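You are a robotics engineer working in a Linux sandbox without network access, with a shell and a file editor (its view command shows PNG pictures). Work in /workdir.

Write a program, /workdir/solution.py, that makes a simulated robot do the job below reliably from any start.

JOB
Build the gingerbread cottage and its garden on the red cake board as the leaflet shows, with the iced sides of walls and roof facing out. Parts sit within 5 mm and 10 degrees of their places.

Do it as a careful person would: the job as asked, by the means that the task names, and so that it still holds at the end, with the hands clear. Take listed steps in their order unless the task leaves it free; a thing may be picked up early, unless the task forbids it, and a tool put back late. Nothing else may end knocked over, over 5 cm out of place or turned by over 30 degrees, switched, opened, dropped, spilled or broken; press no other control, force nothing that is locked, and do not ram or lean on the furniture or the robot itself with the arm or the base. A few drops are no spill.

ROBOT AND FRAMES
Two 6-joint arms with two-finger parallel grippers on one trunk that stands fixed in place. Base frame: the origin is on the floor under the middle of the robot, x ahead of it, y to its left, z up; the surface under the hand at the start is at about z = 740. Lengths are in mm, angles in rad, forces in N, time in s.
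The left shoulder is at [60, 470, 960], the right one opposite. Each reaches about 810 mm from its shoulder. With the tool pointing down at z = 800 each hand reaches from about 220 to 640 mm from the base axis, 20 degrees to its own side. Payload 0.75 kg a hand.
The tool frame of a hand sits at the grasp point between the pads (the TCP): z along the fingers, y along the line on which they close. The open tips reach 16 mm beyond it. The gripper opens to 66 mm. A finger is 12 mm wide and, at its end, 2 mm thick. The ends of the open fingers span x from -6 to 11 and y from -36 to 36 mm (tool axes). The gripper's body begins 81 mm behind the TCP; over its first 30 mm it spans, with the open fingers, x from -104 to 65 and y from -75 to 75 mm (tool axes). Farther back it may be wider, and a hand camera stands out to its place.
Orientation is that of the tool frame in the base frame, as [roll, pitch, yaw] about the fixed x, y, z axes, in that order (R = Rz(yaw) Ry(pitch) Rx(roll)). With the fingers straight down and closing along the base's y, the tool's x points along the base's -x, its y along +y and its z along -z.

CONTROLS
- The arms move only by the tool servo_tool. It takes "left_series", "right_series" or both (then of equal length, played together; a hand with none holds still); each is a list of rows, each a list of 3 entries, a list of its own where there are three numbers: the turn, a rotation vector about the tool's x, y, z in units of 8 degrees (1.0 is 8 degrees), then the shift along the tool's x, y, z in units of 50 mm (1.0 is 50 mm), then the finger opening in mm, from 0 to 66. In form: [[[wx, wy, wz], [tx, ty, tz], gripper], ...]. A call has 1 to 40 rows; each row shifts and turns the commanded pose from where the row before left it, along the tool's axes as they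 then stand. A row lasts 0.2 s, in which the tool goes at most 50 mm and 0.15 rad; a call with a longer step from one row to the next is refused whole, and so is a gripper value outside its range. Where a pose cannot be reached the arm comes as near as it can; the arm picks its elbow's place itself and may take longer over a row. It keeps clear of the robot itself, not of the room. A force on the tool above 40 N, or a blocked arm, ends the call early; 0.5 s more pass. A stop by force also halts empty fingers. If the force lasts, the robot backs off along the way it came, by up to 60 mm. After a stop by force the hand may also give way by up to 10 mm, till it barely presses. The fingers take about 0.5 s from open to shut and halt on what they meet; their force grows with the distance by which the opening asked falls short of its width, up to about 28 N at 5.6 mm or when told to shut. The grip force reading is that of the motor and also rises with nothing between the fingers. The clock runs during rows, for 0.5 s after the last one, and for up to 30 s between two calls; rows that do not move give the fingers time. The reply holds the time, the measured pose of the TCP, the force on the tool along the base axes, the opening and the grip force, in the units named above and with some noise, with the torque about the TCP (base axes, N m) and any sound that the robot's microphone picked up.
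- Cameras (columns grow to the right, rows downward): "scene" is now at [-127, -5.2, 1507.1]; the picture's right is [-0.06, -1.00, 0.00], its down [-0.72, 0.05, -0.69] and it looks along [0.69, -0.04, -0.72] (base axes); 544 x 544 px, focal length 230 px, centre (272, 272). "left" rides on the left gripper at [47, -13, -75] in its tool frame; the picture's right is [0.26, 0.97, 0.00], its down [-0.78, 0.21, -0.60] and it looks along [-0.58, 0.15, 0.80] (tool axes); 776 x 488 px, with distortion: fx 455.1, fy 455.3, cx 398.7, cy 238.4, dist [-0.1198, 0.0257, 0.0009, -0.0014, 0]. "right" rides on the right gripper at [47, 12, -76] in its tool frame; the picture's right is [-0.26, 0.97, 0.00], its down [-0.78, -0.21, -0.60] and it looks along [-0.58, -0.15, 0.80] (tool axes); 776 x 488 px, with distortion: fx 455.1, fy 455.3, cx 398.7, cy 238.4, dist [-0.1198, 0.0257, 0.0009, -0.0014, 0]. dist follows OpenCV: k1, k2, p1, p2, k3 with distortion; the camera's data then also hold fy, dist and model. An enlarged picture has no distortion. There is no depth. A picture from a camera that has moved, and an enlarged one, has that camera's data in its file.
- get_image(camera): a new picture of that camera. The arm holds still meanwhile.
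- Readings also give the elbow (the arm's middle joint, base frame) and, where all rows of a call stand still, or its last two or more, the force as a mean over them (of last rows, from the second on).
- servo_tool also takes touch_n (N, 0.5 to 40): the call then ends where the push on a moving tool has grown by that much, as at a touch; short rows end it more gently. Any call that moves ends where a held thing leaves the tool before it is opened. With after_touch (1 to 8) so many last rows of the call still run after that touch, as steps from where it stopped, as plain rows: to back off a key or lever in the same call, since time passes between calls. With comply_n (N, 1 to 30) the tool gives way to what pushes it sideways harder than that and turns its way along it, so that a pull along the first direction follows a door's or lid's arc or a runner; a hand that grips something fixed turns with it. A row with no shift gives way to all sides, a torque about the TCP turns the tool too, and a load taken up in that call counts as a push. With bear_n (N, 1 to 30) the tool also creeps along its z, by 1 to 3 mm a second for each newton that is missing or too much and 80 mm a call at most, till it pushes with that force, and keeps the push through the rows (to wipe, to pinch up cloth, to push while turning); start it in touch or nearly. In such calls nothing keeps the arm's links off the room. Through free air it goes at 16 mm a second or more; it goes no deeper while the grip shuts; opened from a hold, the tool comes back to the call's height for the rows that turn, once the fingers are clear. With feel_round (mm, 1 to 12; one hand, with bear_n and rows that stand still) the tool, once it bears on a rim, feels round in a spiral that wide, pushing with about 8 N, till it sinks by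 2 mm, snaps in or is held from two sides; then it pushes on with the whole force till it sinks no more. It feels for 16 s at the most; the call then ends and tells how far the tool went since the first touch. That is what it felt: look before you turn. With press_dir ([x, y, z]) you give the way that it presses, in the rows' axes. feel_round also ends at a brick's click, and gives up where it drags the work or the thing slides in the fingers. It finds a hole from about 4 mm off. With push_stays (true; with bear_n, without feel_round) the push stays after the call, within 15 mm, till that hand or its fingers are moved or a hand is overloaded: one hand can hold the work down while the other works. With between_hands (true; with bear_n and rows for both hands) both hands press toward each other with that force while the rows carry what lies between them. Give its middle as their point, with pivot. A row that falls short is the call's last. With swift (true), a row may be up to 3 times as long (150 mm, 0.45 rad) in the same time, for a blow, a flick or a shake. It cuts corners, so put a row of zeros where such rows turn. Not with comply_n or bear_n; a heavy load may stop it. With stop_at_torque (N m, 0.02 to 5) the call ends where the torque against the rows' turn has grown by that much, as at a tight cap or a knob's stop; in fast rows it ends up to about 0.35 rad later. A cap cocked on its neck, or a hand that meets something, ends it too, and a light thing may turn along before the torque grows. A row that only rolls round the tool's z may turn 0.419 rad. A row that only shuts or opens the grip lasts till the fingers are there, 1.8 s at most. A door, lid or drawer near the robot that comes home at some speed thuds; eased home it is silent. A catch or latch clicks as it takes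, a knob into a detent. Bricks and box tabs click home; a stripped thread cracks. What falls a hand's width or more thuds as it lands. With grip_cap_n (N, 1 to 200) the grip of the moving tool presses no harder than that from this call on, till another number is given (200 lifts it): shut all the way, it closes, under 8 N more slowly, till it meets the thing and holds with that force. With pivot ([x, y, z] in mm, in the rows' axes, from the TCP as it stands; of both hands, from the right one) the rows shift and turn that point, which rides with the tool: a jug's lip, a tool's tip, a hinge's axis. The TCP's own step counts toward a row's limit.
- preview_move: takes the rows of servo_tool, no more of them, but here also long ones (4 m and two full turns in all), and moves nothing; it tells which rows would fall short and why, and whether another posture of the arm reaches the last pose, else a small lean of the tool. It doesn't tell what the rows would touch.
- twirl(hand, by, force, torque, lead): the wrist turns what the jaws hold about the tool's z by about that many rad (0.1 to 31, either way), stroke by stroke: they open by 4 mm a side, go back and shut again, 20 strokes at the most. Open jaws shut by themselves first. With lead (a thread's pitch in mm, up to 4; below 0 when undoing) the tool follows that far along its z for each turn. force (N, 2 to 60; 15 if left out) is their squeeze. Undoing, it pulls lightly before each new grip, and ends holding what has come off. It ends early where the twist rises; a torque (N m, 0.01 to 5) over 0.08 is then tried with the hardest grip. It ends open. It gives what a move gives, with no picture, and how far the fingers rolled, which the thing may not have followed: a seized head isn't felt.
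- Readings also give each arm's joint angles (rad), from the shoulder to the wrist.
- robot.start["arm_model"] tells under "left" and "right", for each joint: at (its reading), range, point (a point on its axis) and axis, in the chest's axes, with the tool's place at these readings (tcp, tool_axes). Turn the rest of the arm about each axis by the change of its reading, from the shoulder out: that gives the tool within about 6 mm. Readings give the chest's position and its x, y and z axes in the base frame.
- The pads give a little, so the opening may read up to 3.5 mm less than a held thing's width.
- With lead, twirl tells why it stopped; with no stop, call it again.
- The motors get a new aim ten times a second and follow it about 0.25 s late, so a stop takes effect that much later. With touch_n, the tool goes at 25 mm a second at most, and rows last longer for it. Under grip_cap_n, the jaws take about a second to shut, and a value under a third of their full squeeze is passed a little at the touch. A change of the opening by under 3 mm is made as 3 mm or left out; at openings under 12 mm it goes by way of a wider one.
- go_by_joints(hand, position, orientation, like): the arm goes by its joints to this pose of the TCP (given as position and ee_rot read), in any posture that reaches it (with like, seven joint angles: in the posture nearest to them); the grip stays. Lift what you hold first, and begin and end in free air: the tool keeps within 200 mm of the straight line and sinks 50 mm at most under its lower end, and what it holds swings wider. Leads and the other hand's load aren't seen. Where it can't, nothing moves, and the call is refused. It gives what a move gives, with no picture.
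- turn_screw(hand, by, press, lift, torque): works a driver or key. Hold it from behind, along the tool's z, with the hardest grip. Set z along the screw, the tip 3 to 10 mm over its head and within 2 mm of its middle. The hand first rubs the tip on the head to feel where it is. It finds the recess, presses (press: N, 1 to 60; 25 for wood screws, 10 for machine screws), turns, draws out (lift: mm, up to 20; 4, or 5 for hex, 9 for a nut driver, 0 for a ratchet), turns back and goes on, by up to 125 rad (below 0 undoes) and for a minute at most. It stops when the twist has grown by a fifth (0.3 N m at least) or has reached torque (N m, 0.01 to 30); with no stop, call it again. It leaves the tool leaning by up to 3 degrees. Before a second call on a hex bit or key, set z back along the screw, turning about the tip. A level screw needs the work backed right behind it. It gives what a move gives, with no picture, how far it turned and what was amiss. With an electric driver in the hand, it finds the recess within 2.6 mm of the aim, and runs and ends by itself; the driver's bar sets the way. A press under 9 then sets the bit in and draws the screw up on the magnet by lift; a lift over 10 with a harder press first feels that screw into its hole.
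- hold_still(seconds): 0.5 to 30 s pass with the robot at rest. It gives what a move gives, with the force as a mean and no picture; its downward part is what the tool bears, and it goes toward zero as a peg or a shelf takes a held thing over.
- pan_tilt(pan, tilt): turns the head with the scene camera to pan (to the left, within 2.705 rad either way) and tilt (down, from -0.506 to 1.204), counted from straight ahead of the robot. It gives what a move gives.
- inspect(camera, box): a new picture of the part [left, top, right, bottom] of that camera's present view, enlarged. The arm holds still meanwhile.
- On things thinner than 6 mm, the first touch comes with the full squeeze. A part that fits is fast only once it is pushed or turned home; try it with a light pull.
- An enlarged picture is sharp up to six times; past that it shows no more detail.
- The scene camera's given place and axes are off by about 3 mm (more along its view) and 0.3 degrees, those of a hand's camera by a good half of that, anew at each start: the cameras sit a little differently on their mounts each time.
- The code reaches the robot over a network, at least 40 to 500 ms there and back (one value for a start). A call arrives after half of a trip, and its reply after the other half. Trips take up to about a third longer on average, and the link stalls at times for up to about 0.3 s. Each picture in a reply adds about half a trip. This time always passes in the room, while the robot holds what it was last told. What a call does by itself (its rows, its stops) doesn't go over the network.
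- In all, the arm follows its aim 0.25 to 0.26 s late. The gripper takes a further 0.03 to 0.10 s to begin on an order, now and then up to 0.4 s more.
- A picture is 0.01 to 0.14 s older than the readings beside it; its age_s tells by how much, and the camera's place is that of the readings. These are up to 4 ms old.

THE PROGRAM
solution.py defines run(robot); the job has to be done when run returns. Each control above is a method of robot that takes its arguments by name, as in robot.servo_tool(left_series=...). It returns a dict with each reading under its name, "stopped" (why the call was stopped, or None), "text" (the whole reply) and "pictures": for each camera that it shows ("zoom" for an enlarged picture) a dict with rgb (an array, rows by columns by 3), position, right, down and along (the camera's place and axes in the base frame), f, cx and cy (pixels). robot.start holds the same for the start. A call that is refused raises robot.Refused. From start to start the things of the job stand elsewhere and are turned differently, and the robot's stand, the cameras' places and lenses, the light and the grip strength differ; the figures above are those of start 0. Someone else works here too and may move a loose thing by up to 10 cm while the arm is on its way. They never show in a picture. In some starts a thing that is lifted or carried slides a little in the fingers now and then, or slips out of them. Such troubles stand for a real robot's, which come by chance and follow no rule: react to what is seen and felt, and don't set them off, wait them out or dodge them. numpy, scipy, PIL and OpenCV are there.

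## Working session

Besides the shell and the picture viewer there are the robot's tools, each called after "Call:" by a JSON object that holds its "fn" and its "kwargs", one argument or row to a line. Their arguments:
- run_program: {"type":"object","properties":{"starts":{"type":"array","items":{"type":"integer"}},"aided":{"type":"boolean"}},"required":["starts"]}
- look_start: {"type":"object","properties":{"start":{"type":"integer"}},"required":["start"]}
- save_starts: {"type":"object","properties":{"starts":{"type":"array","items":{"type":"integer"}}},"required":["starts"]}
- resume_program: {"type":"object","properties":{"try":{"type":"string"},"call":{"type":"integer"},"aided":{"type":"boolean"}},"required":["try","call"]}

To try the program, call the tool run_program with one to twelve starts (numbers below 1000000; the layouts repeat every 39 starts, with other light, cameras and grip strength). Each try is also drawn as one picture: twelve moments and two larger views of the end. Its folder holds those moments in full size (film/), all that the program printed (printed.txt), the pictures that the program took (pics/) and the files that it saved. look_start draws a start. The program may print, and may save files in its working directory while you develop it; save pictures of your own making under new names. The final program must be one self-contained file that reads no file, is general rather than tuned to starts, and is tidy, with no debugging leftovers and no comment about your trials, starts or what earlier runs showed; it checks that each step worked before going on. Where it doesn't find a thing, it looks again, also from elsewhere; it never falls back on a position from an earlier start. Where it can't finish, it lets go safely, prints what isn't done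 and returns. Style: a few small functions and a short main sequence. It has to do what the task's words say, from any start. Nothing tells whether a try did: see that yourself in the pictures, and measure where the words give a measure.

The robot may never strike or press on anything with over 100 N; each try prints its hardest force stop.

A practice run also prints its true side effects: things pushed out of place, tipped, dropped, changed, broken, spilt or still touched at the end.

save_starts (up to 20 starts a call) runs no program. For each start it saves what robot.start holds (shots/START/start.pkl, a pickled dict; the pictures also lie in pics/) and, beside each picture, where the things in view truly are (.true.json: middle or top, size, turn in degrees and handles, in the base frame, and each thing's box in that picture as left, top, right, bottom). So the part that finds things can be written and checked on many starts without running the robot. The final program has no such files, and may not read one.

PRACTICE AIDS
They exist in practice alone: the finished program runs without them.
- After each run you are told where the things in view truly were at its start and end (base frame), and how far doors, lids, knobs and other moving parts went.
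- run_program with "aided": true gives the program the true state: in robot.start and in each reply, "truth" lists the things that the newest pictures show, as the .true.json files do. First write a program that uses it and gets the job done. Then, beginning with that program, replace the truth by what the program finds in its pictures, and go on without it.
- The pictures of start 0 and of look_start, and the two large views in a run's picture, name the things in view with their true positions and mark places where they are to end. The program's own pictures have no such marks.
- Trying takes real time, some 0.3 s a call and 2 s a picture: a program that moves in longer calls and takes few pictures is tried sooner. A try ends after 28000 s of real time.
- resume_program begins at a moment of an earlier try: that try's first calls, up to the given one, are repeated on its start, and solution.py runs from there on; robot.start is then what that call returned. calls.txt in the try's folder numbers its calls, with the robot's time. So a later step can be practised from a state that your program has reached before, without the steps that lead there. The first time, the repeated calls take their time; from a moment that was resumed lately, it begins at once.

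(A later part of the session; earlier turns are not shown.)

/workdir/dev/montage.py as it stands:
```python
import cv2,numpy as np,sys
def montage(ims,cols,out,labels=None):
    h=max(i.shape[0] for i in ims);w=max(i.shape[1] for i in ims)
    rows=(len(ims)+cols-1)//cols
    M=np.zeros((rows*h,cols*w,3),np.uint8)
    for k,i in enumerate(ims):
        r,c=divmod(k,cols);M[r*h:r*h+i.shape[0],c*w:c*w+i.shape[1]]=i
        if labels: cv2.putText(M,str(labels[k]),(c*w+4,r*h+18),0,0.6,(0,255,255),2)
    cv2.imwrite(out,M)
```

```bash
cd /workdir; ls -R runs/003_start0; cat runs/003_start0/calls.txt; cut -c1-400 runs/003_start0/printed.txt | head -90; python3 -c "
import sys,glob;sys.path.insert(0,'dev')
from montage import *
f=sorted(glob.glob('runs/003_start0/pics/*zoom*.png'));print(f)
ims=[cv2.imread(x) for x in f]
montage(ims[1:5],2,'tmp/a.png');montage([ims[0]]+ims[5:],2,'tmp/b.png')
"
```

```text
runs/003_start0:
calls.txt
film
film.png
pics
printed.txt
solution.py

runs/003_start0/film:
00_0s.png
01_0s.png
02_6s.png
03_6s.png
04_6s.png
05_6s.png
06_6s.png
07_6s.png
08_6s.png
09_6s.png
10_9s.png
11_9s.png

runs/003_start0/pics:
000_left.json
000_left.png
000_right.json
000_right.png
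000_scene.json
000_scene.png
004_scene.json
004_scene.png
005_zoom.json
005_zoom.png
006_zoom.json
006_zoom.png
007_zoom.json
007_zoom.png
008_zoom.json
008_zoom.png
009_zoom.json
009_zoom.png
010_zoom.json
010_zoom.png
011_zoom.json
011_zoom.png
012_zoom.json
012_zoom.png
1 3.2 s servo_tool
2 5.6 s servo_tool
3 5.8 s get_image
4 6.1 s inspect
5 6.4 s inspect
6 6.8 s inspect
7 7.1 s inspect
8 7.4 s inspect
9 7.7 s inspect
10 8.1 s inspect
11 8.4 s inspect
t: 3.2
left_position: [298.0, 478.8, 1048.7]
left_ee_rot: [-3.122, -0.007, -3.137]
left_ft_force: [2.4, -0.2, -1.0]
left_ft_torque: [0.06, -0.06, 0.07]
left_opening: 66.0
left_grip_force: 0.1
left_joint angles: [-0.052, -0.393, 0.0, 2.002, 0.019, 1.541, -0.049]
left_elbow: [0.1, 467.0, 1259.9]
right_position: [428.0, -304.2, 1032.0]
right_ee_rot: [-3.134, -0.019, -3.138]
right_ft_force: [-1.3, -0.7, -1.4]
right_ft_torque: [0.03, -0.08, 0.0]
right_opening: 66.0
right_grip_force: 0.1
right_joint angles: [0.422, 0.166, 0.0, 1.452, 0.003, 1.545, 0.419]
right_elbow: [159.0, -425.8, 1246.0]
left joints allow a turn about the tool's z of: [2.967, -2.967]
chest position: [0.1, -0.2, 960.0]
chest axes: [[1.0, 0.0, 0.0], [0.0, 1.0, 0.0], [0.0, 0.0, 1.0]]
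head pan, tilt: [-0.065, 0.81]
dict_keys([])
t: 5.6
left_position: [297.6, 478.7, 1049.2]
left_ee_rot: [-3.12, -0.005, -3.138]
left_ft_force: [2.4, -0.4, 0.6]
left_ft_torque: [0.05, -0.04, 0.08]
left_opening: 66.0
left_grip_force: 0.1
left_joint angles: [-0.054, -0.396, 0.0, 2.002, 0.019, 1.543, -0.052]
left_elbow: [0.1, 467.0, 1259.9]
right_position: [301.1, -519.4, 1052.4]
right_ee_rot: [3.129, 0.01, 3.138]
right_ft_force: [3.4, -1.2, 2.3]
right_ft_torque: [-0.04, -0.1, -0.06]
right_opening: 66.0
right_grip_force: 0.1
right_joint angles: [-0.213, -0.377, 0.0, 1.977, 0.014, 1.536, -0.211]
right_elbow: [6.0, -458.3, 1261.0]
right joints allow a turn about the tool's z of: [3.142, -2.793]
chest position: [0.1, -0.2, 960.0]
chest axes: [[1.0, 0.0, 0.0], [0.0, 1.0, 0.0], [0.0, 0.0, 1.0]]
head pan, tilt: [-0.065, 0.81]
taken
[{'name': 'gingerbread side wall', 'centre': [440.0, 185.0, 785.0], 'size': [130.0, 6.0, 66.0], 'yaw': -87.0, 'tilt': 0, 'foot_top_z': [752.0, 818.0]}, {'name': 'gingerbread side wall', 'centre': [494.0, 188.0, 785.0], 'size': [130.0, 6.0, 66.0], 'yaw': -87.0, 'tilt': 0, 'foot_top_z': [752.0, 818.0]}, {'name': 'gingerbread door gable', 'centre': [656.0, 197.0, 807.0], 'size': [130.0, 6.0, 111.0], 
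5.73 times; it has an f, cx and cy of its own {'position': array([-127. ,   -5.2, 1507.1]), 'right': array([-0.0648, -0.9979,  0.    ]), 'down': array([-0.7227,  0.0469, -0.6896]), 'along': array([ 0.6882, -0.0447, -0.7242]), 'f': 1315.7, 'cx': 326.4, 'cy': 618.4, 'age_s': 0.017, 'rgb': (544, 544, 3)}
10.88 times; it has an f, cx and cy of its own {'position': array([-127. ,   -5.2, 1507.1]), 'right': array([-0.0648, -0.9979,  0.    ]), 'down': array([-0.7227,  0.0469, -0.6896]), 'along': array([ 0.6882, -0.0447, -0.7242]), 'f': 2499.8, 'cx': 620.2, 'cy': 1093.4, 'age_s': 0.037, 'rgb': (544, 544, 3)}
10.88 times; it has an f, cx and cy of its own {'position': array([-127. ,   -5.2, 1507.1]), 'right': array([-0.0648, -0.9979,  0.    ]), 'down': array([-0.7227,  0.0469, -0.6896]), 'along': array([ 0.6882, -0.0447, -0.7242]), 'f': 2499.8, 'cx': 130.6, 'cy': 1093.4, 'age_s': 0.033, 'rgb': (544, 544, 3)}
10.88 times; it has an f, cx and cy of its own {'position': array([-127. ,   -5.2, 1507.1]), 'right': array([-0.0648, -0.9979,  0.    ]), 'down': array([-0.7227,  0.0469, -0.6896]), 'along': array([ 0.6882, -0.0447, -0.7242]), 'f': 2499.8, 'cx': 620.2, 'cy': 767.0, 'age_s': 0.019, 'rgb': (544, 544, 3)}
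10.88 times; it has an f, cx and cy of its own {'position': array([-127. ,   -5.2, 1507.1]), 'right': array([-0.0648, -0.9979,  0.    ]), 'down': array([-0.7227,  0.0469, -0.6896]), 'along': array([ 0.6882, -0.0447, -0.7242]), 'f': 2499.8, 'cx': 130.6, 'cy': 767.0, 'age_s': 0.039, 'rgb': (544, 544, 3)}
6.40 times; it has an f, cx and cy of its own {'position': array([-127. ,   -5.2, 1507.1]), 'right': array([-0.0648, -0.9979,  0.    ]), 'down': array([-0.7227,  0.0469, -0.6896]), 'along': array([ 0.6882, -0.0447, -0.7242]), 'f': 1470.5, 'cx': 204.8, 'cy': 284.8, 'age_s': 0.035, 'rgb': (544, 544, 3)}
6.04 times; it has an f, cx and cy of its own {'position': array([-127. ,   -5.2, 1507.1]), 'right': array([-0.0648, -0.9979,  0.    ]), 'down': array([-0.7227,  0.0469, -0.6896]), 'along': array([ 0.6882, -0.0447, -0.7242]), 'f': 1388.8, 'cx': 631.6, 'cy': 284.1, 'age_s': 0.021, 'rgb': (544, 544, 3)}
6.80 times; it has an f, cx and cy of its own {'position': array([-127. ,   -5.2, 1507.1]), 'right': array([-0.0648, -0.9979,  0.    ]), 'down': array([-0.7227,  0.0469, -0.6896]), 'along': array([ 0.6882, -0.0447, -0.7242]), 'f': 1562.4, 'cx': -224.4, 'cy': 285.6, 'age_s': 0.027, 'rgb': (544, 544, 3)}
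['runs/003_start0/pics/005_zoom.png', 'runs/003_start0/pics/006_zoom.png', 'runs/003_start0/pics/007_zoom.png', 'runs/003_start0/pics/008_zoom.png', 'runs/003_start0/pics/009_zoom.png', 'runs/003_start0/pics/010_zoom.png', 'runs/003_start0/pics/011_zoom.png', 'runs/003_start0/pics/012_zoom.png']
```

View /workdir/tmp/a.png

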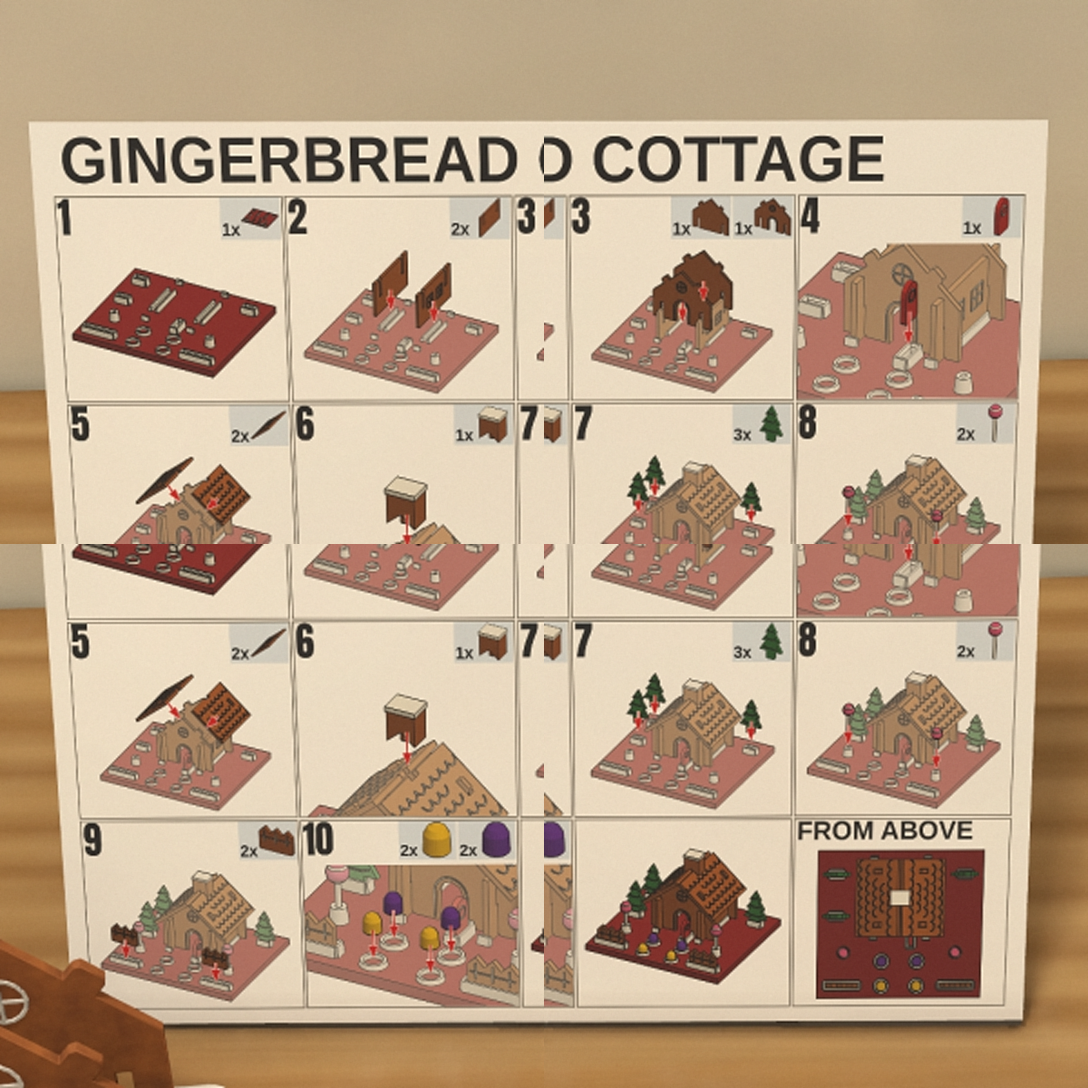

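View /workdir/tmp/b.png

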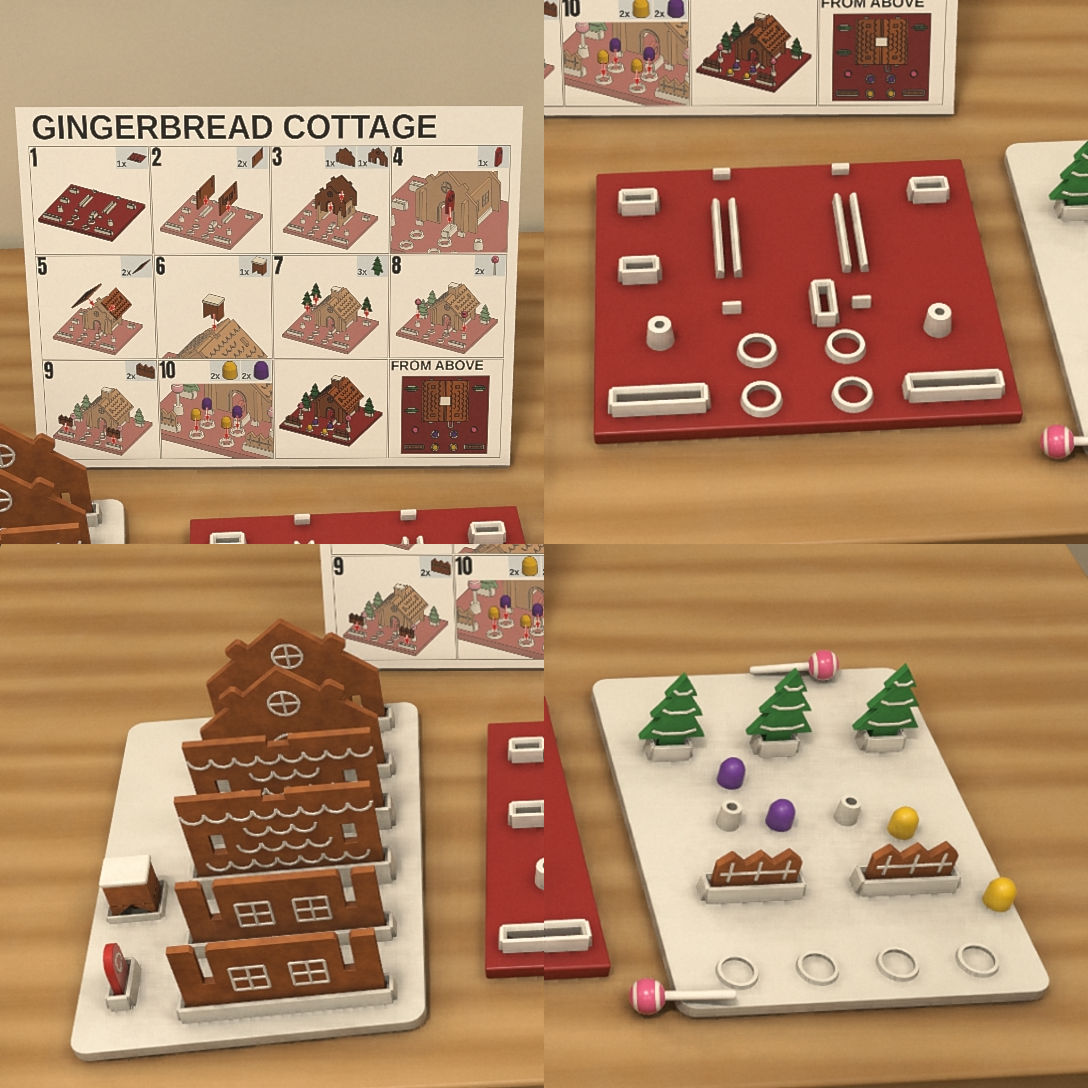

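View /workdir/runs/003_start0/film.png

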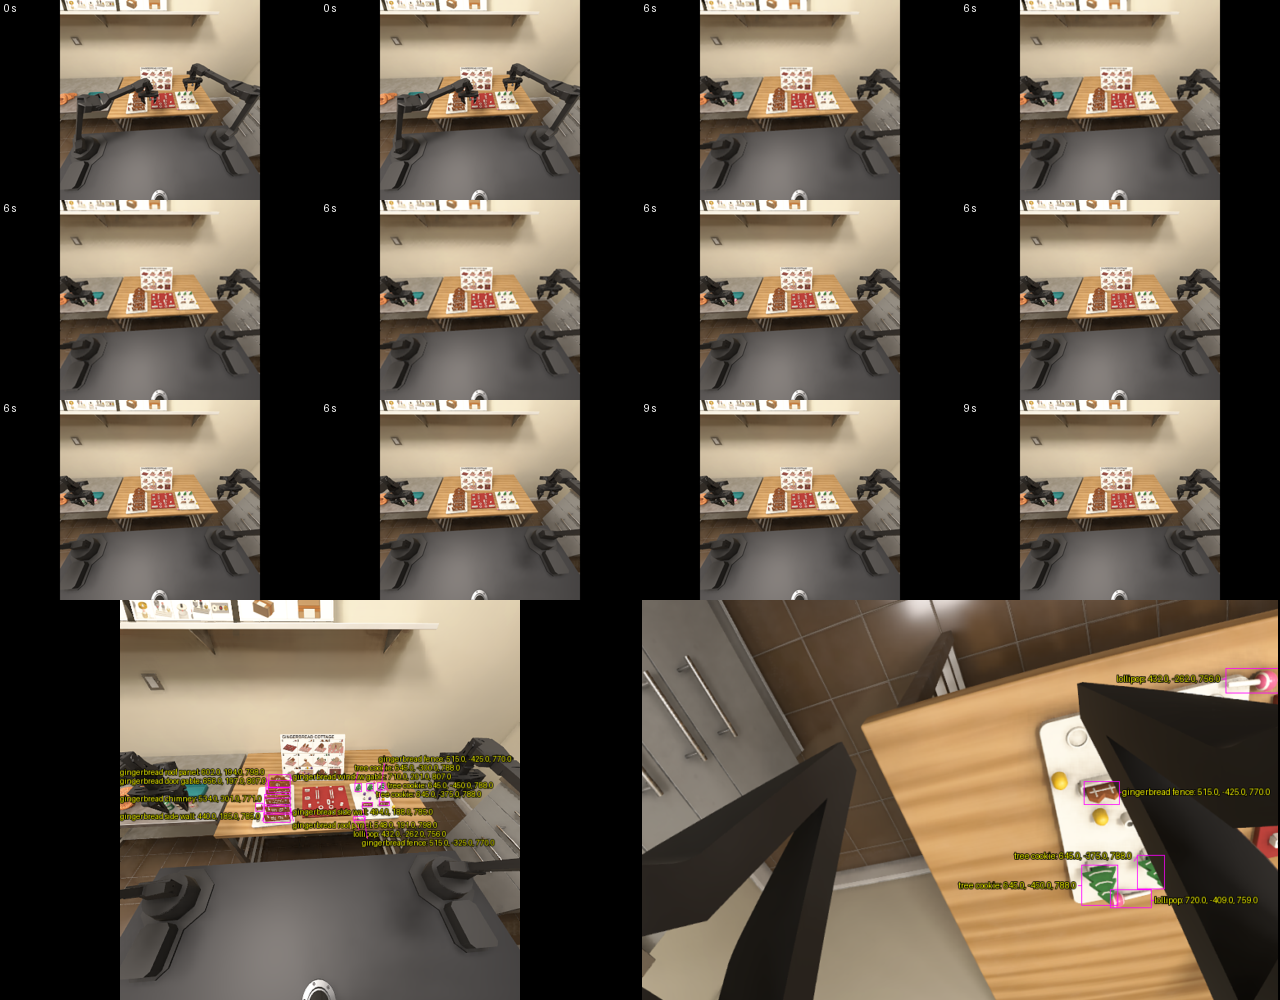

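```bash
cd /workdir; cat > dev/kin.py <<'E'
import numpy as np
from scipy.spatial.transform import Rotation as Rot
def rot(v): return Rot.from_rotvec(np.asarray(v,float)).as_matrix()
def T(R=np.eye(3),p=(0,0,0)):
    M=np.eye(4);M[:3,:3]=R;M[:3,3]=p;return M
def fk(model,q):
    M=np.eye(4)
    for a,pt,q0,qq in zip(model['axis'],model['point'],model['at'],q):
        a=np.array(a)
        if np.linalg.norm(a)<.5: continue
        R=rot(a/np.linalg.norm(a)*(qq-q0));M=M@T(R,pt-R@pt)
    return T(p=(0,0,960))@M@T(np.array(model['tool_axes']).T,model['tcp'])
if __name__=='__main__':
    import pickle
    np.set_printoptions(precision=3,suppress=True)
    for s in [0,1,5,34]:
        d=pickle.load(open(f'/workdir/shots/{s}/start.pkl','rb'))
        for h in ['left','right']:
            m=d['arm_model'][h]
            M=np.eye(4);out=[]
            for a,pt,q0 in zip(m['axis'],m['point'],m['at']):
                a=np.array(a);pt=np.array(pt)
                out.append((M[:3,:3]@a,M[:3,:3]@pt+M[:3,3]))
                if np.linalg.norm(a)<.5: continue
                R=rot(a/np.linalg.norm(a)*(-q0));M=M@T(R,pt-R@pt)
            if s==0:
                for o in out: print(o)
            print(s,h,fk(m,[0]*7)[:3].ravel())
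            p=d['pictures'][h]
            R=Rot.from_euler('xyz',d[h+'_ee_rot']).as_matrix()
            print(R.T@(p['position']-d[h+'_position']),(R.T@np.array([p['right'],p['down'],p['along']]).T).T.ravel(),p['f'],p['fy'],p['cx'],p['cy'],p['dist'])
    for s in range(39):
        d=pickle.load(open(f'/workdir/shots/{s}/start.pkl','rb'))
        p=d['pictures']['scene'];print(s,p['position'],p['f'],p['rgb'].shape,d['pictures']['left']['f'],d['pictures']['right']['f'],d['pictures']['left']['rgb'].shape)
E
python3 dev/kin.py
```

```text
(array([ 0.,  0., -1.]), array([ 60., 470., -48.]))
(array([0., 1., 0.]), array([ 60., 470.,   0.]))
(array([0., 0., 0.]), array([ 60., 470.,   0.]))
(array([ 0.,  1., -0.]), array([119.528, 469.985, 299.965]))
(array([-0.,  0., -1.]), array([119.473, 470.023, 500.018]))
(array([ 0.,  1., -0.]), array([119.496, 470.001, 600.016]))
(array([-0.,  0., -1.]), array([119.519, 469.962, 704.749]))
0 left [   1.       0.001   -0.001  119.408   -0.001    1.      -0.     469.948
    0.001    0.       1.    1759.777]
[ 47.277 -13.082 -75.516] [ 0.257  0.967 -0.001 -0.775  0.205 -0.598 -0.578  0.154  0.802] 455.1 455.3 398.7 238.4 [-0.12   0.026  0.001 -0.001  0.   ]
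(array([0., 0., 1.]), array([  60. , -470. ,  -48.1]))
(array([-0.,  1.,  0.]), array([  60., -470.,    0.]))
(array([0., 0., 0.]), array([  60., -470.,    0.]))
(array([-0.,  1.,  0.]), array([ 119.577, -469.985,  299.966]))
(array([0., 0., 1.]), array([ 119.622, -469.941,  499.952]))
(array([-0.,  1., -0.]), array([ 119.596, -469.965,  599.923]))
(array([0., 0., 1.]), array([ 119.606, -470.012,  704.646]))
0 right [   1.      -0.001   -0.001  119.488    0.001    1.       0.    -469.915
    0.001   -0.       1.    1759.665]
[ 47.198  12.091 -75.611] [-0.257  0.966 -0.003 -0.775 -0.208 -0.597 -0.578 -0.151  0.802] 455.1 455.3 398.7 238.4 [-0.12   0.026  0.001 -0.001  0.   ]
1 left [   1.       0.001   -0.001  119.592   -0.001    1.       0.     469.966
    0.001   -0.       1.    1759.812]
[ 47.606 -12.943 -75.38 ] [ 0.254  0.967  0.    -0.776  0.204 -0.596 -0.577  0.151  0.803] 455.1 455.3 398.7 238.4 [-0.12   0.026  0.001 -0.001  0.   ]
1 right [   1.      -0.001   -0.001  119.459    0.001    1.      -0.    -469.995
    0.001    0.       1.    1759.74 ]
[ 47.546  12.502 -75.502] [-0.256  0.967  0.001 -0.776 -0.205 -0.597 -0.576 -0.154  0.803] 455.1 455.3 398.7 238.4 [-0.12   0.026  0.001 -0.001  0.   ]
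5 left [   1.       0.001   -0.001  119.445   -0.001    1.      -0.     469.911
    0.001    0.       1.    1759.715]
[ 47.561 -12.592 -75.454] [ 0.256  0.967 -0.002 -0.776  0.205 -0.597 -0.576  0.154  0.802] 455.1 455.3 398.7 238.4 [-0.12   0.026  0.001 -0.001  0.   ]
5 right [   1.      -0.001   -0.001  119.402    0.001    1.      -0.    -470.043
    0.001    0.       1.    1759.879]
[ 47.684  12.886 -75.258] [-0.255  0.967 -0.001 -0.776 -0.206 -0.596 -0.576 -0.152  0.803] 455.1 455.3 398.7 238.4 [-0.12   0.026  0.001 -0.001  0.   ]
34 left [   1.       0.001   -0.001  119.531   -0.001    1.       0.     469.964
    0.001   -0.       1.    1759.756]
[ 46.649 -12.805 -75.559] [ 0.256  0.967 -0.002 -0.776  0.204 -0.597 -0.577  0.154  0.802] 455.1 455.3 398.7 238.4 [-0.12   0.026  0.001 -0.001  0.   ]
34 right [   1.      -0.001   -0.001  119.426    0.001    1.       0.    -470.035
    0.001    0.       1.    1759.689]
[ 46.889  11.577 -75.237] [-0.257  0.967 -0.001 -0.776 -0.206 -0.597 -0.577 -0.152  0.803] 455.1 455.3 398.7 238.4 [-0.12   0.026  0.001 -0.001  0.   ]
0 [-127.    -5.2 1507.1] 229.8 (544, 544, 3) 455.1 455.1 (488, 776, 3)
1 [-127.2   -7.7 1507.1] 273.1 (544, 544, 3) 455.1 455.1 (488, 776, 3)
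2 [-131.5  -15.5 1502.3] 216.4 (544, 544, 3) 455.1 455.1 (488, 776, 3)
3 [-132.3   -0.4 1498.9] 218.8 (544, 544, 3) 455.1 455.1 (488, 776, 3)
4 [-122.5   -2.3 1515.4] 258.1 (544, 544, 3) 455.1 455.1 (488, 776, 3)
5 [-130.7   -2.  1501.2] 210.5 (544, 544, 3) 455.1 455.1 (488, 776, 3)
6 [-136.1  -20.6 1497.7] 203.5 (544, 544, 3) 455.1 455.1 (488, 776, 3)
7 [-127.9   -5.9 1505.6] 246.3 (544, 544, 3) 455.1 455.1 (488, 776, 3)
8 [-126.4    4.5 1508. ] 231.0 (544, 544, 3) 455.1 455.1 (488, 776, 3)
9 [-127.2    4.8 1506.8] 282.1 (544, 544, 3) 455.1 455.1 (488, 776, 3)
10 [-131.8    8.  1500.1] 260.4 (544, 544, 3) 455.1 455.1 (488, 776, 3)
11 [-143.4  -12.2 1487.7] 262.7 (544, 544, 3) 455.1 455.1 (488, 776, 3)
12 [-130.5    5.4 1501.6] 238.3 (544, 544, 3) 455.1 455.1 (488, 776, 3)
13 [-136.1   -7.7 1494.7] 226.4 (544, 544, 3) 455.1 455.1 (488, 776, 3)
14 [-135.8    0.9 1494.6] 205.4 (544, 544, 3) 455.1 455.1 (488, 776, 3)
15 [-127.6   -9.5 1506.8] 269.5 (544, 544, 3) 455.1 455.1 (488, 776, 3)
16 [-133.6  -17.5 1500. ] 249.0 (544, 544, 3) 455.1 455.1 (488, 776, 3)
17 [-140.1  -10.7 1490.7] 262.9 (544, 544, 3) 455.1 455.1 (488, 776, 3)
18 [-130.2  -15.9 1504.3] 282.3 (544, 544, 3) 455.1 455.1 (488, 776, 3)
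19 [-123.8  -11.9 1514.3] 220.5 (544, 544, 3) 455.1 455.1 (488, 776, 3)
20 [-124.3    3.4 1511.7] 217.3 (544, 544, 3) 455.1 455.1 (488, 776, 3)
21 [-138.9   10.8 1491.9] 272.5 (544, 544, 3) 455.1 455.1 (488, 776, 3)
22 [-130.   -11.8 1503.3] 282.0 (544, 544, 3) 455.1 455.1 (488, 776, 3)
23 [-128.     1.1 1505.2] 203.6 (544, 544, 3) 455.1 455.1 (488, 776, 3)
24 [-129.6   -3.2 1502.8] 266.7 (544, 544, 3) 455.1 455.1 (488, 776, 3)
25 [-135.9  -10.6 1495.5] 258.6 (544, 544, 3) 455.1 455.1 (488, 776, 3)
26 [-119.3   -4.4 1523.2] 209.5 (544, 544, 3) 455.1 455.1 (488, 776, 3)
27 [-122.4   13.8 1517.7] 225.7 (544, 544, 3) 455.1 455.1 (488, 776, 3)
28 [-138.3   -4.8 1491.9] 219.1 (544, 544, 3) 455.1 455.1 (488, 776, 3)
29 [-133.     4.4 1498.1] 235.8 (544, 544, 3) 455.1 455.1 (488, 776, 3)
30 [-122.9   -6.9 1515.1] 264.1 (544, 544, 3) 455.1 455.1 (488, 776, 3)
31 [-135.8  -18.2 1497.4] 221.4 (544, 544, 3) 455.1 455.1 (488, 776, 3)
32 [-128.8   -2.8 1504. ] 260.8 (544, 544, 3) 455.1 455.1 (488, 776, 3)
33 [-132.2   -8.8 1499.7] 239.9 (544, 544, 3) 455.1 455.1 (488, 776, 3)
34 [-124.4   -7.1 1512.1] 234.3 (544, 544, 3) 455.1 455.1 (488, 776, 3)
35 [-136.4    0.5 1493.8] 204.7 (544, 544, 3) 455.1 455.1 (488, 776, 3)
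36 [-127.9  -13.6 1507. ] 244.5 (544, 544, 3) 455.1 455.1 (488, 776, 3)
37 [-138.2   -5.7 1492.1] 243.6 (544, 544, 3) 455.1 455.1 (488, 776, 3)
38 [-135.5    4.1 1495.1] 273.4 (544, 544, 3) 455.1 455.1 (488, 776, 3)
```

```bash
cd /workdir; cat > dev/base.py <<'E'
import numpy as np, cv2, pickle, time
from scipy.spatial.transform import Rotation as Rot
np.set_printoptions(precision=2,suppress=True,linewidth=200)
def rot(v): return Rot.from_rotvec(np.asarray(v,float)).as_matrix()
def T(R=np.eye(3),p=(0,0,0)):
    M=np.eye(4);M[:3,:3]=R;M[:3,3]=p;return M
def Rx(d): return rot([np.radians(d),0,0])
def Ry(d): return rot([0,np.radians(d),0])
def Rz(d): return rot([0,0,np.radians(d)])
DOWN=np.diag([-1.,1,-1])
def pose(r,h): return T(Rot.from_euler('xyz',r[h+'_ee_rot']).as_matrix(),r[h+'_position'])
def diff(A,B): return np.r_[B[:3,3]-A[:3,3],np.degrees(Rot.from_matrix(B[:3,:3]@A[:3,:3].T).as_rotvec())]
def rows_to(A,B,g,step=35,ang=0.12):
    rv=Rot.from_matrix(A[:3,:3].T@B[:3,:3]).as_rotvec();d=B[:3,3]-A[:3,3]
    n=int(max(1,np.ceil(np.linalg.norm(d)/step),np.ceil(np.linalg.norm(rv)/ang)))
    rows=[];R=A[:3,:3]
    for i in range(n):
        rows.append([(rv/n/np.radians(8)).tolist(),(R.T@d/n/50).tolist(),float(g)]);R=R@rot(rv/n)
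    return rows
LOG=[]
class Bot:
    def __init__(s,robot):
        s.r=robot;s.last=robot.start;s.cmd={h:pose(s.last,h) for h in('left','right')};s.g={h:s.last[h+'_opening'] for h in('left','right')}
    def call(s,name,tag='',**k):
        t=time.time();r=getattr(s.r,name)(**k)
        e={a:b for a,b in r.items() if a!='pictures'};e['pictures']={c:{a:b for a,b in p.items() if a!='rgb'} for c,p in r['pictures'].items()}
        LOG.append(dict(name=name,tag=tag,r=e,wall=time.time()-t,cmd={h:m.copy() for h,m in s.cmd.items()}))
        if 'left_position' in r: s.last=r
        return r
    def go(s,h,B,g=None,step=35,hold=0,tag='',**k):
        if g is not None: s.g[h]=g
        rows=rows_to(s.cmd[h],B,s.g[h],step)+[[[0,0,0],[0,0,0],float(s.g[h])]]*hold
        s.cmd[h]=B.copy()
        for i in range(0,len(rows),40): r=s.call('servo_tool',tag,**{h+'_series':rows[i:i+40]},**k)
        print(tag,h,'t',r['t'],'meas-cmd',diff(B,pose(r,h)),'F',r[h+'_ft_force'],'open',r[h+'_opening'],r['stopped'])
        return r
    def shift(s,h,d,**k):
        B=s.cmd[h].copy();B[:3,3]+=d;return s.go(h,B,**k)
    def pic(s,c,box=None,tag=''):
        r=s.call('get_image',tag,camera=c) if box is None else s.call('inspect',tag,camera=c,box=[float(b) for b in box])
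        return r['pictures'][c if box is None else 'zoom']
    def zoom(s,P,half,tag=''):
        c=s.scene;d=np.array(P)-c['position'];z=d@c['along'];u=c['cx']+c['f']*(d@c['right'])/z;v=c['cy']+c['f']*(d@c['down'])/z;w=half*c['f']/z
        return s.pic('scene',[u-w,v-w,u+w,v+w],tag)
def save(): pickle.dump(LOG,open('log.pkl','wb'))
E
cat > dev/e1.py <<'E'
def run(robot):
    b=Bot(robot);b.scene=robot.start['pictures']['scene']
    b.go('right',T(DOWN,[300,-480,1050]))
    b.go('left',T(DOWN,[330,420,1050]))
    b.zoom([420,20,750],150,'board')
    b.zoom([430,300,780],200,'rack')
    b.zoom([420,-270,760],200,'tray')
    r=b.go('left',T(DOWN,[400,40,900]),tag='above')
    print(r['text'])
    r=b.pic('left');print(b.last['text'])
    b.pic('left',[0,0,776,488]); print(LOG[-1]['r'])
    b.pic('left',[250,100,550,400]); print(LOG[-1]['r']['pictures'])
    for i in range(3): b.shift('left',[0,0,0],tag='zero')
    for ax in range(3):
        for sg,n in((1,6),(-1,10),(1,4)):
            for i in range(n):
                d=np.zeros(3);d[ax]=sg*1.0
                r=b.shift('left',d,tag=f'ax{ax} {sg}');print('     pos',r['left_position'],r['left_joint angles'])
    b.go('left',b.cmd['left'],g=0,hold=3);b.pic('left',tag='closed')
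    b.go('left',b.cmd['left'],g=6,hold=3);b.pic('left',tag='6')
    b.go('left',b.cmd['left'],g=25,hold=3);b.pic('left',tag='25')
    b.zoom([400,40,960],130,'hand')
    save()
    print([(e['name'],round(e['wall'],2)) for e in LOG])
E
cat dev/base.py dev/e1.py > solution.py
```

```text
(no output)
```

Call:
{"fn": "run_program", "kwargs": {
  "starts": [28],
  "aided": true
}}

```text
start 28: the program ran to its end; ended at 63 s after 79 calls; force stops 0; side effects: none; picture: runs/004_start28/film.png
truly, at the start (base frame, mm): gingerbread side wall middle [290.0, 280.0, 785.0], turned -90.0 degrees; gingerbread side wall middle [344.0, 280.0, 785.0], turned -90.0 degrees; gingerbread door gable middle [506.0, 280.0, 807.0], turned -90.0 degrees; gingerbread window gable middle [560.0, 280.0, 807.0], turned -90.0 degrees; sugar door middle [315.0, 390.0, 773.0], turned 0.0 degrees; gingerbread roof panel middle [398.0, 280.0, 798.0], turned -90.0 degrees; gingerbread roof panel middle [452.0, 280.0, 798.0], turned -90.0 degrees; gingerbread chimney middle [390.0, 390.0, 771.0], turned -90.0 degrees; tree cookie middle [495.0, -200.0, 788.0], turned -90.0 degrees; tree cookie middle [495.0, -275.0, 788.0], turned -90.0 degrees; tree cookie middle [495.0, -350.0, 788.0], turned -90.0 degrees; lollipop middle [278.0, -155.0, 747.0], turned 148.0 degrees; lollipop middle [533.0, -302.0, 759.0], turned -165.0 degrees; gingerbread fence middle [365.0, -225.0, 770.0], turned -90.0 degrees; gingerbread fence middle [365.0, -325.0, 770.0], turned -90.0 degrees; gumdrop middle [463.0, -165.0, 762.0], turned 53.0 degrees
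truly, at the end (base frame, mm): gingerbread side wall middle [290.0, 280.0, 785.0], turned -90.0 degrees; gingerbread side wall middle [344.0, 280.0, 785.0], turned -90.0 degrees; gingerbread door gable middle [506.0, 280.0, 807.0], turned -90.0 degrees; gingerbread window gable middle [560.0, 280.0, 807.0], turned -90.0 degrees; sugar door middle [315.0, 390.0, 773.0], turned 0.0 degrees; gingerbread roof panel middle [398.0, 280.0, 798.0], turned -90.0 degrees; gingerbread roof panel middle [452.0, 280.0, 798.0], turned -90.0 degrees; gingerbread chimney middle [390.0, 390.0, 771.0], turned -90.0 degrees; tree cookie middle [495.0, -200.0, 788.0], turned -90.0 degrees; tree cookie middle [495.0, -275.0, 788.0], turned -90.0 degrees; tree cookie middle [495.0, -350.0, 788.0], turned -90.0 degrees; lollipop middle [278.0, -155.0, 747.0], turned 148.0 degrees; gingerbread fence middle [365.0, -225.0, 770.0], turned -90.0 degrees; gingerbread fence middle [365.0, -325.0, 770.0], turned -90.0 degrees; gumdrop middle [463.0, -165.0, 762.0], turned 53.0 degrees; gumdrop middle [405.0, -307.0, 762.0], turned 117.0 degrees
cmd [-0.2  -1.5  -3.3   0.09  0.52 -0.09] F [0.9, -1.7, -0.6] open 65.9 None
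     pos [399.8, 38.5, 894.7] [0.902, 0.778, 0.0, 0.918, 0.005, 1.452, 0.899]
ax2 1 left t 56.6 meas-cmd [-0.3  -1.3  -4.2   0.21  0.52 -0.09] F [2.2, -4.0, 0.2] open 65.9 None
     pos [399.7, 38.7, 894.8] [0.902, 0.778, 0.0, 0.918, 0.005, 1.454, 0.899]
ax2 1 left t 57.4 meas-cmd [-1.   -0.6  -5.3   0.44  0.69 -0.09] F [-1.3, 1.9, -1.6] open 65.9 None
     pos [399.0, 39.4, 894.7] [0.902, 0.777, 0.0, 0.918, 0.005, 1.459, 0.899]
 left t 59.1 meas-cmd [-0.4  -1.   -5.6   0.21  0.52 -0.09] F [5.6, -7.4, 0.2] open 0.0 None
 left t 60.6 meas-cmd [-0.3  -1.1  -6.3   0.09  0.52 -0.09] F [5.0, -6.9, 0.2] open 6.1 None
 left t 62.5 meas-cmd [-1.7   0.6  -5.2   0.61  0.92 -0.1 ] F [-2.6, 3.7, -1.3] open 24.8 None
[('servo_tool', 2.2), ('servo_tool', 2.38), ('inspect', 0.85), ('inspect', 0.48), ('inspect', 0.49), ('servo_tool', 2.83), ('get_image', 0.89), ('inspect', 0.91), ('inspect', 0.93), ('servo_tool', 0.72), ('servo_tool', 0.71), ('servo_tool', 0.93), ('servo_tool', 0.75), ('servo_tool', 0.65), ('servo_tool', 0.68), ('servo_tool', 0.72), ('servo_tool', 0.68), ('servo_tool', 0.73), ('servo_tool', 0.88), ('servo_tool', 0.57), ('servo_tool', 0.65), ('servo_tool', 0.87), ('servo_tool', 0.63), ('servo_tool', 0.66), ('servo_tool', 0.67), ('servo_tool', 0.85), ('servo_tool', 0.68), ('servo_tool', 0.63), ('servo_tool', 0.65), ('servo_tool', 0.7), ('servo_tool', 0.74), ('servo_tool', 0.69), ('servo_tool', 0.93), ('servo_tool', 0.75), ('servo_tool', 0.64), ('servo_tool', 0.64), ('servo_tool', 0.63), ('servo_tool', 0.58), ('servo_tool', 0.7), ('servo_tool', 1.12), ('servo_tool', 0.85), ('servo_tool', 0.9), ('servo_tool', 0.92), ('servo_tool', 0.65), ('servo_tool', 0.89), ('servo_tool', 0.68), ('servo_tool', 0.91), ('servo_tool', 0.7), ('servo_tool', 0.68), ('servo_tool', 0.67), ('servo_tool',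 0.76), ('servo_tool', 0.68), ('servo_tool', 0.73), ('servo_tool', 1.15), ('servo_tool', 0.66), ('servo_tool', 0.66), ('servo_tool', 0.75), ('servo_tool', 0.75), ('servo_tool', 0.7), ('servo_tool', 0.82), ('servo_tool', 1.14), ('servo_tool', 0.81), ('servo_tool', 0.75), ('servo_tool', 0.77), ('servo_tool', 0.72), ('servo_tool', 0.92), ('servo_tool', 0.62), ('servo_tool', 1.02), ('servo_tool', 0.77), ('servo_tool', 0.77), ('servo_tool', 0.65), ('servo_tool', 0.79), ('servo_tool', 1.42), ('get_image', 1.68), ('servo_tool', 1.34), ('get_image', 1.1), ('servo_tool', 1.97), ('get_image', 1.0), ('inspect', 0.86)]
```

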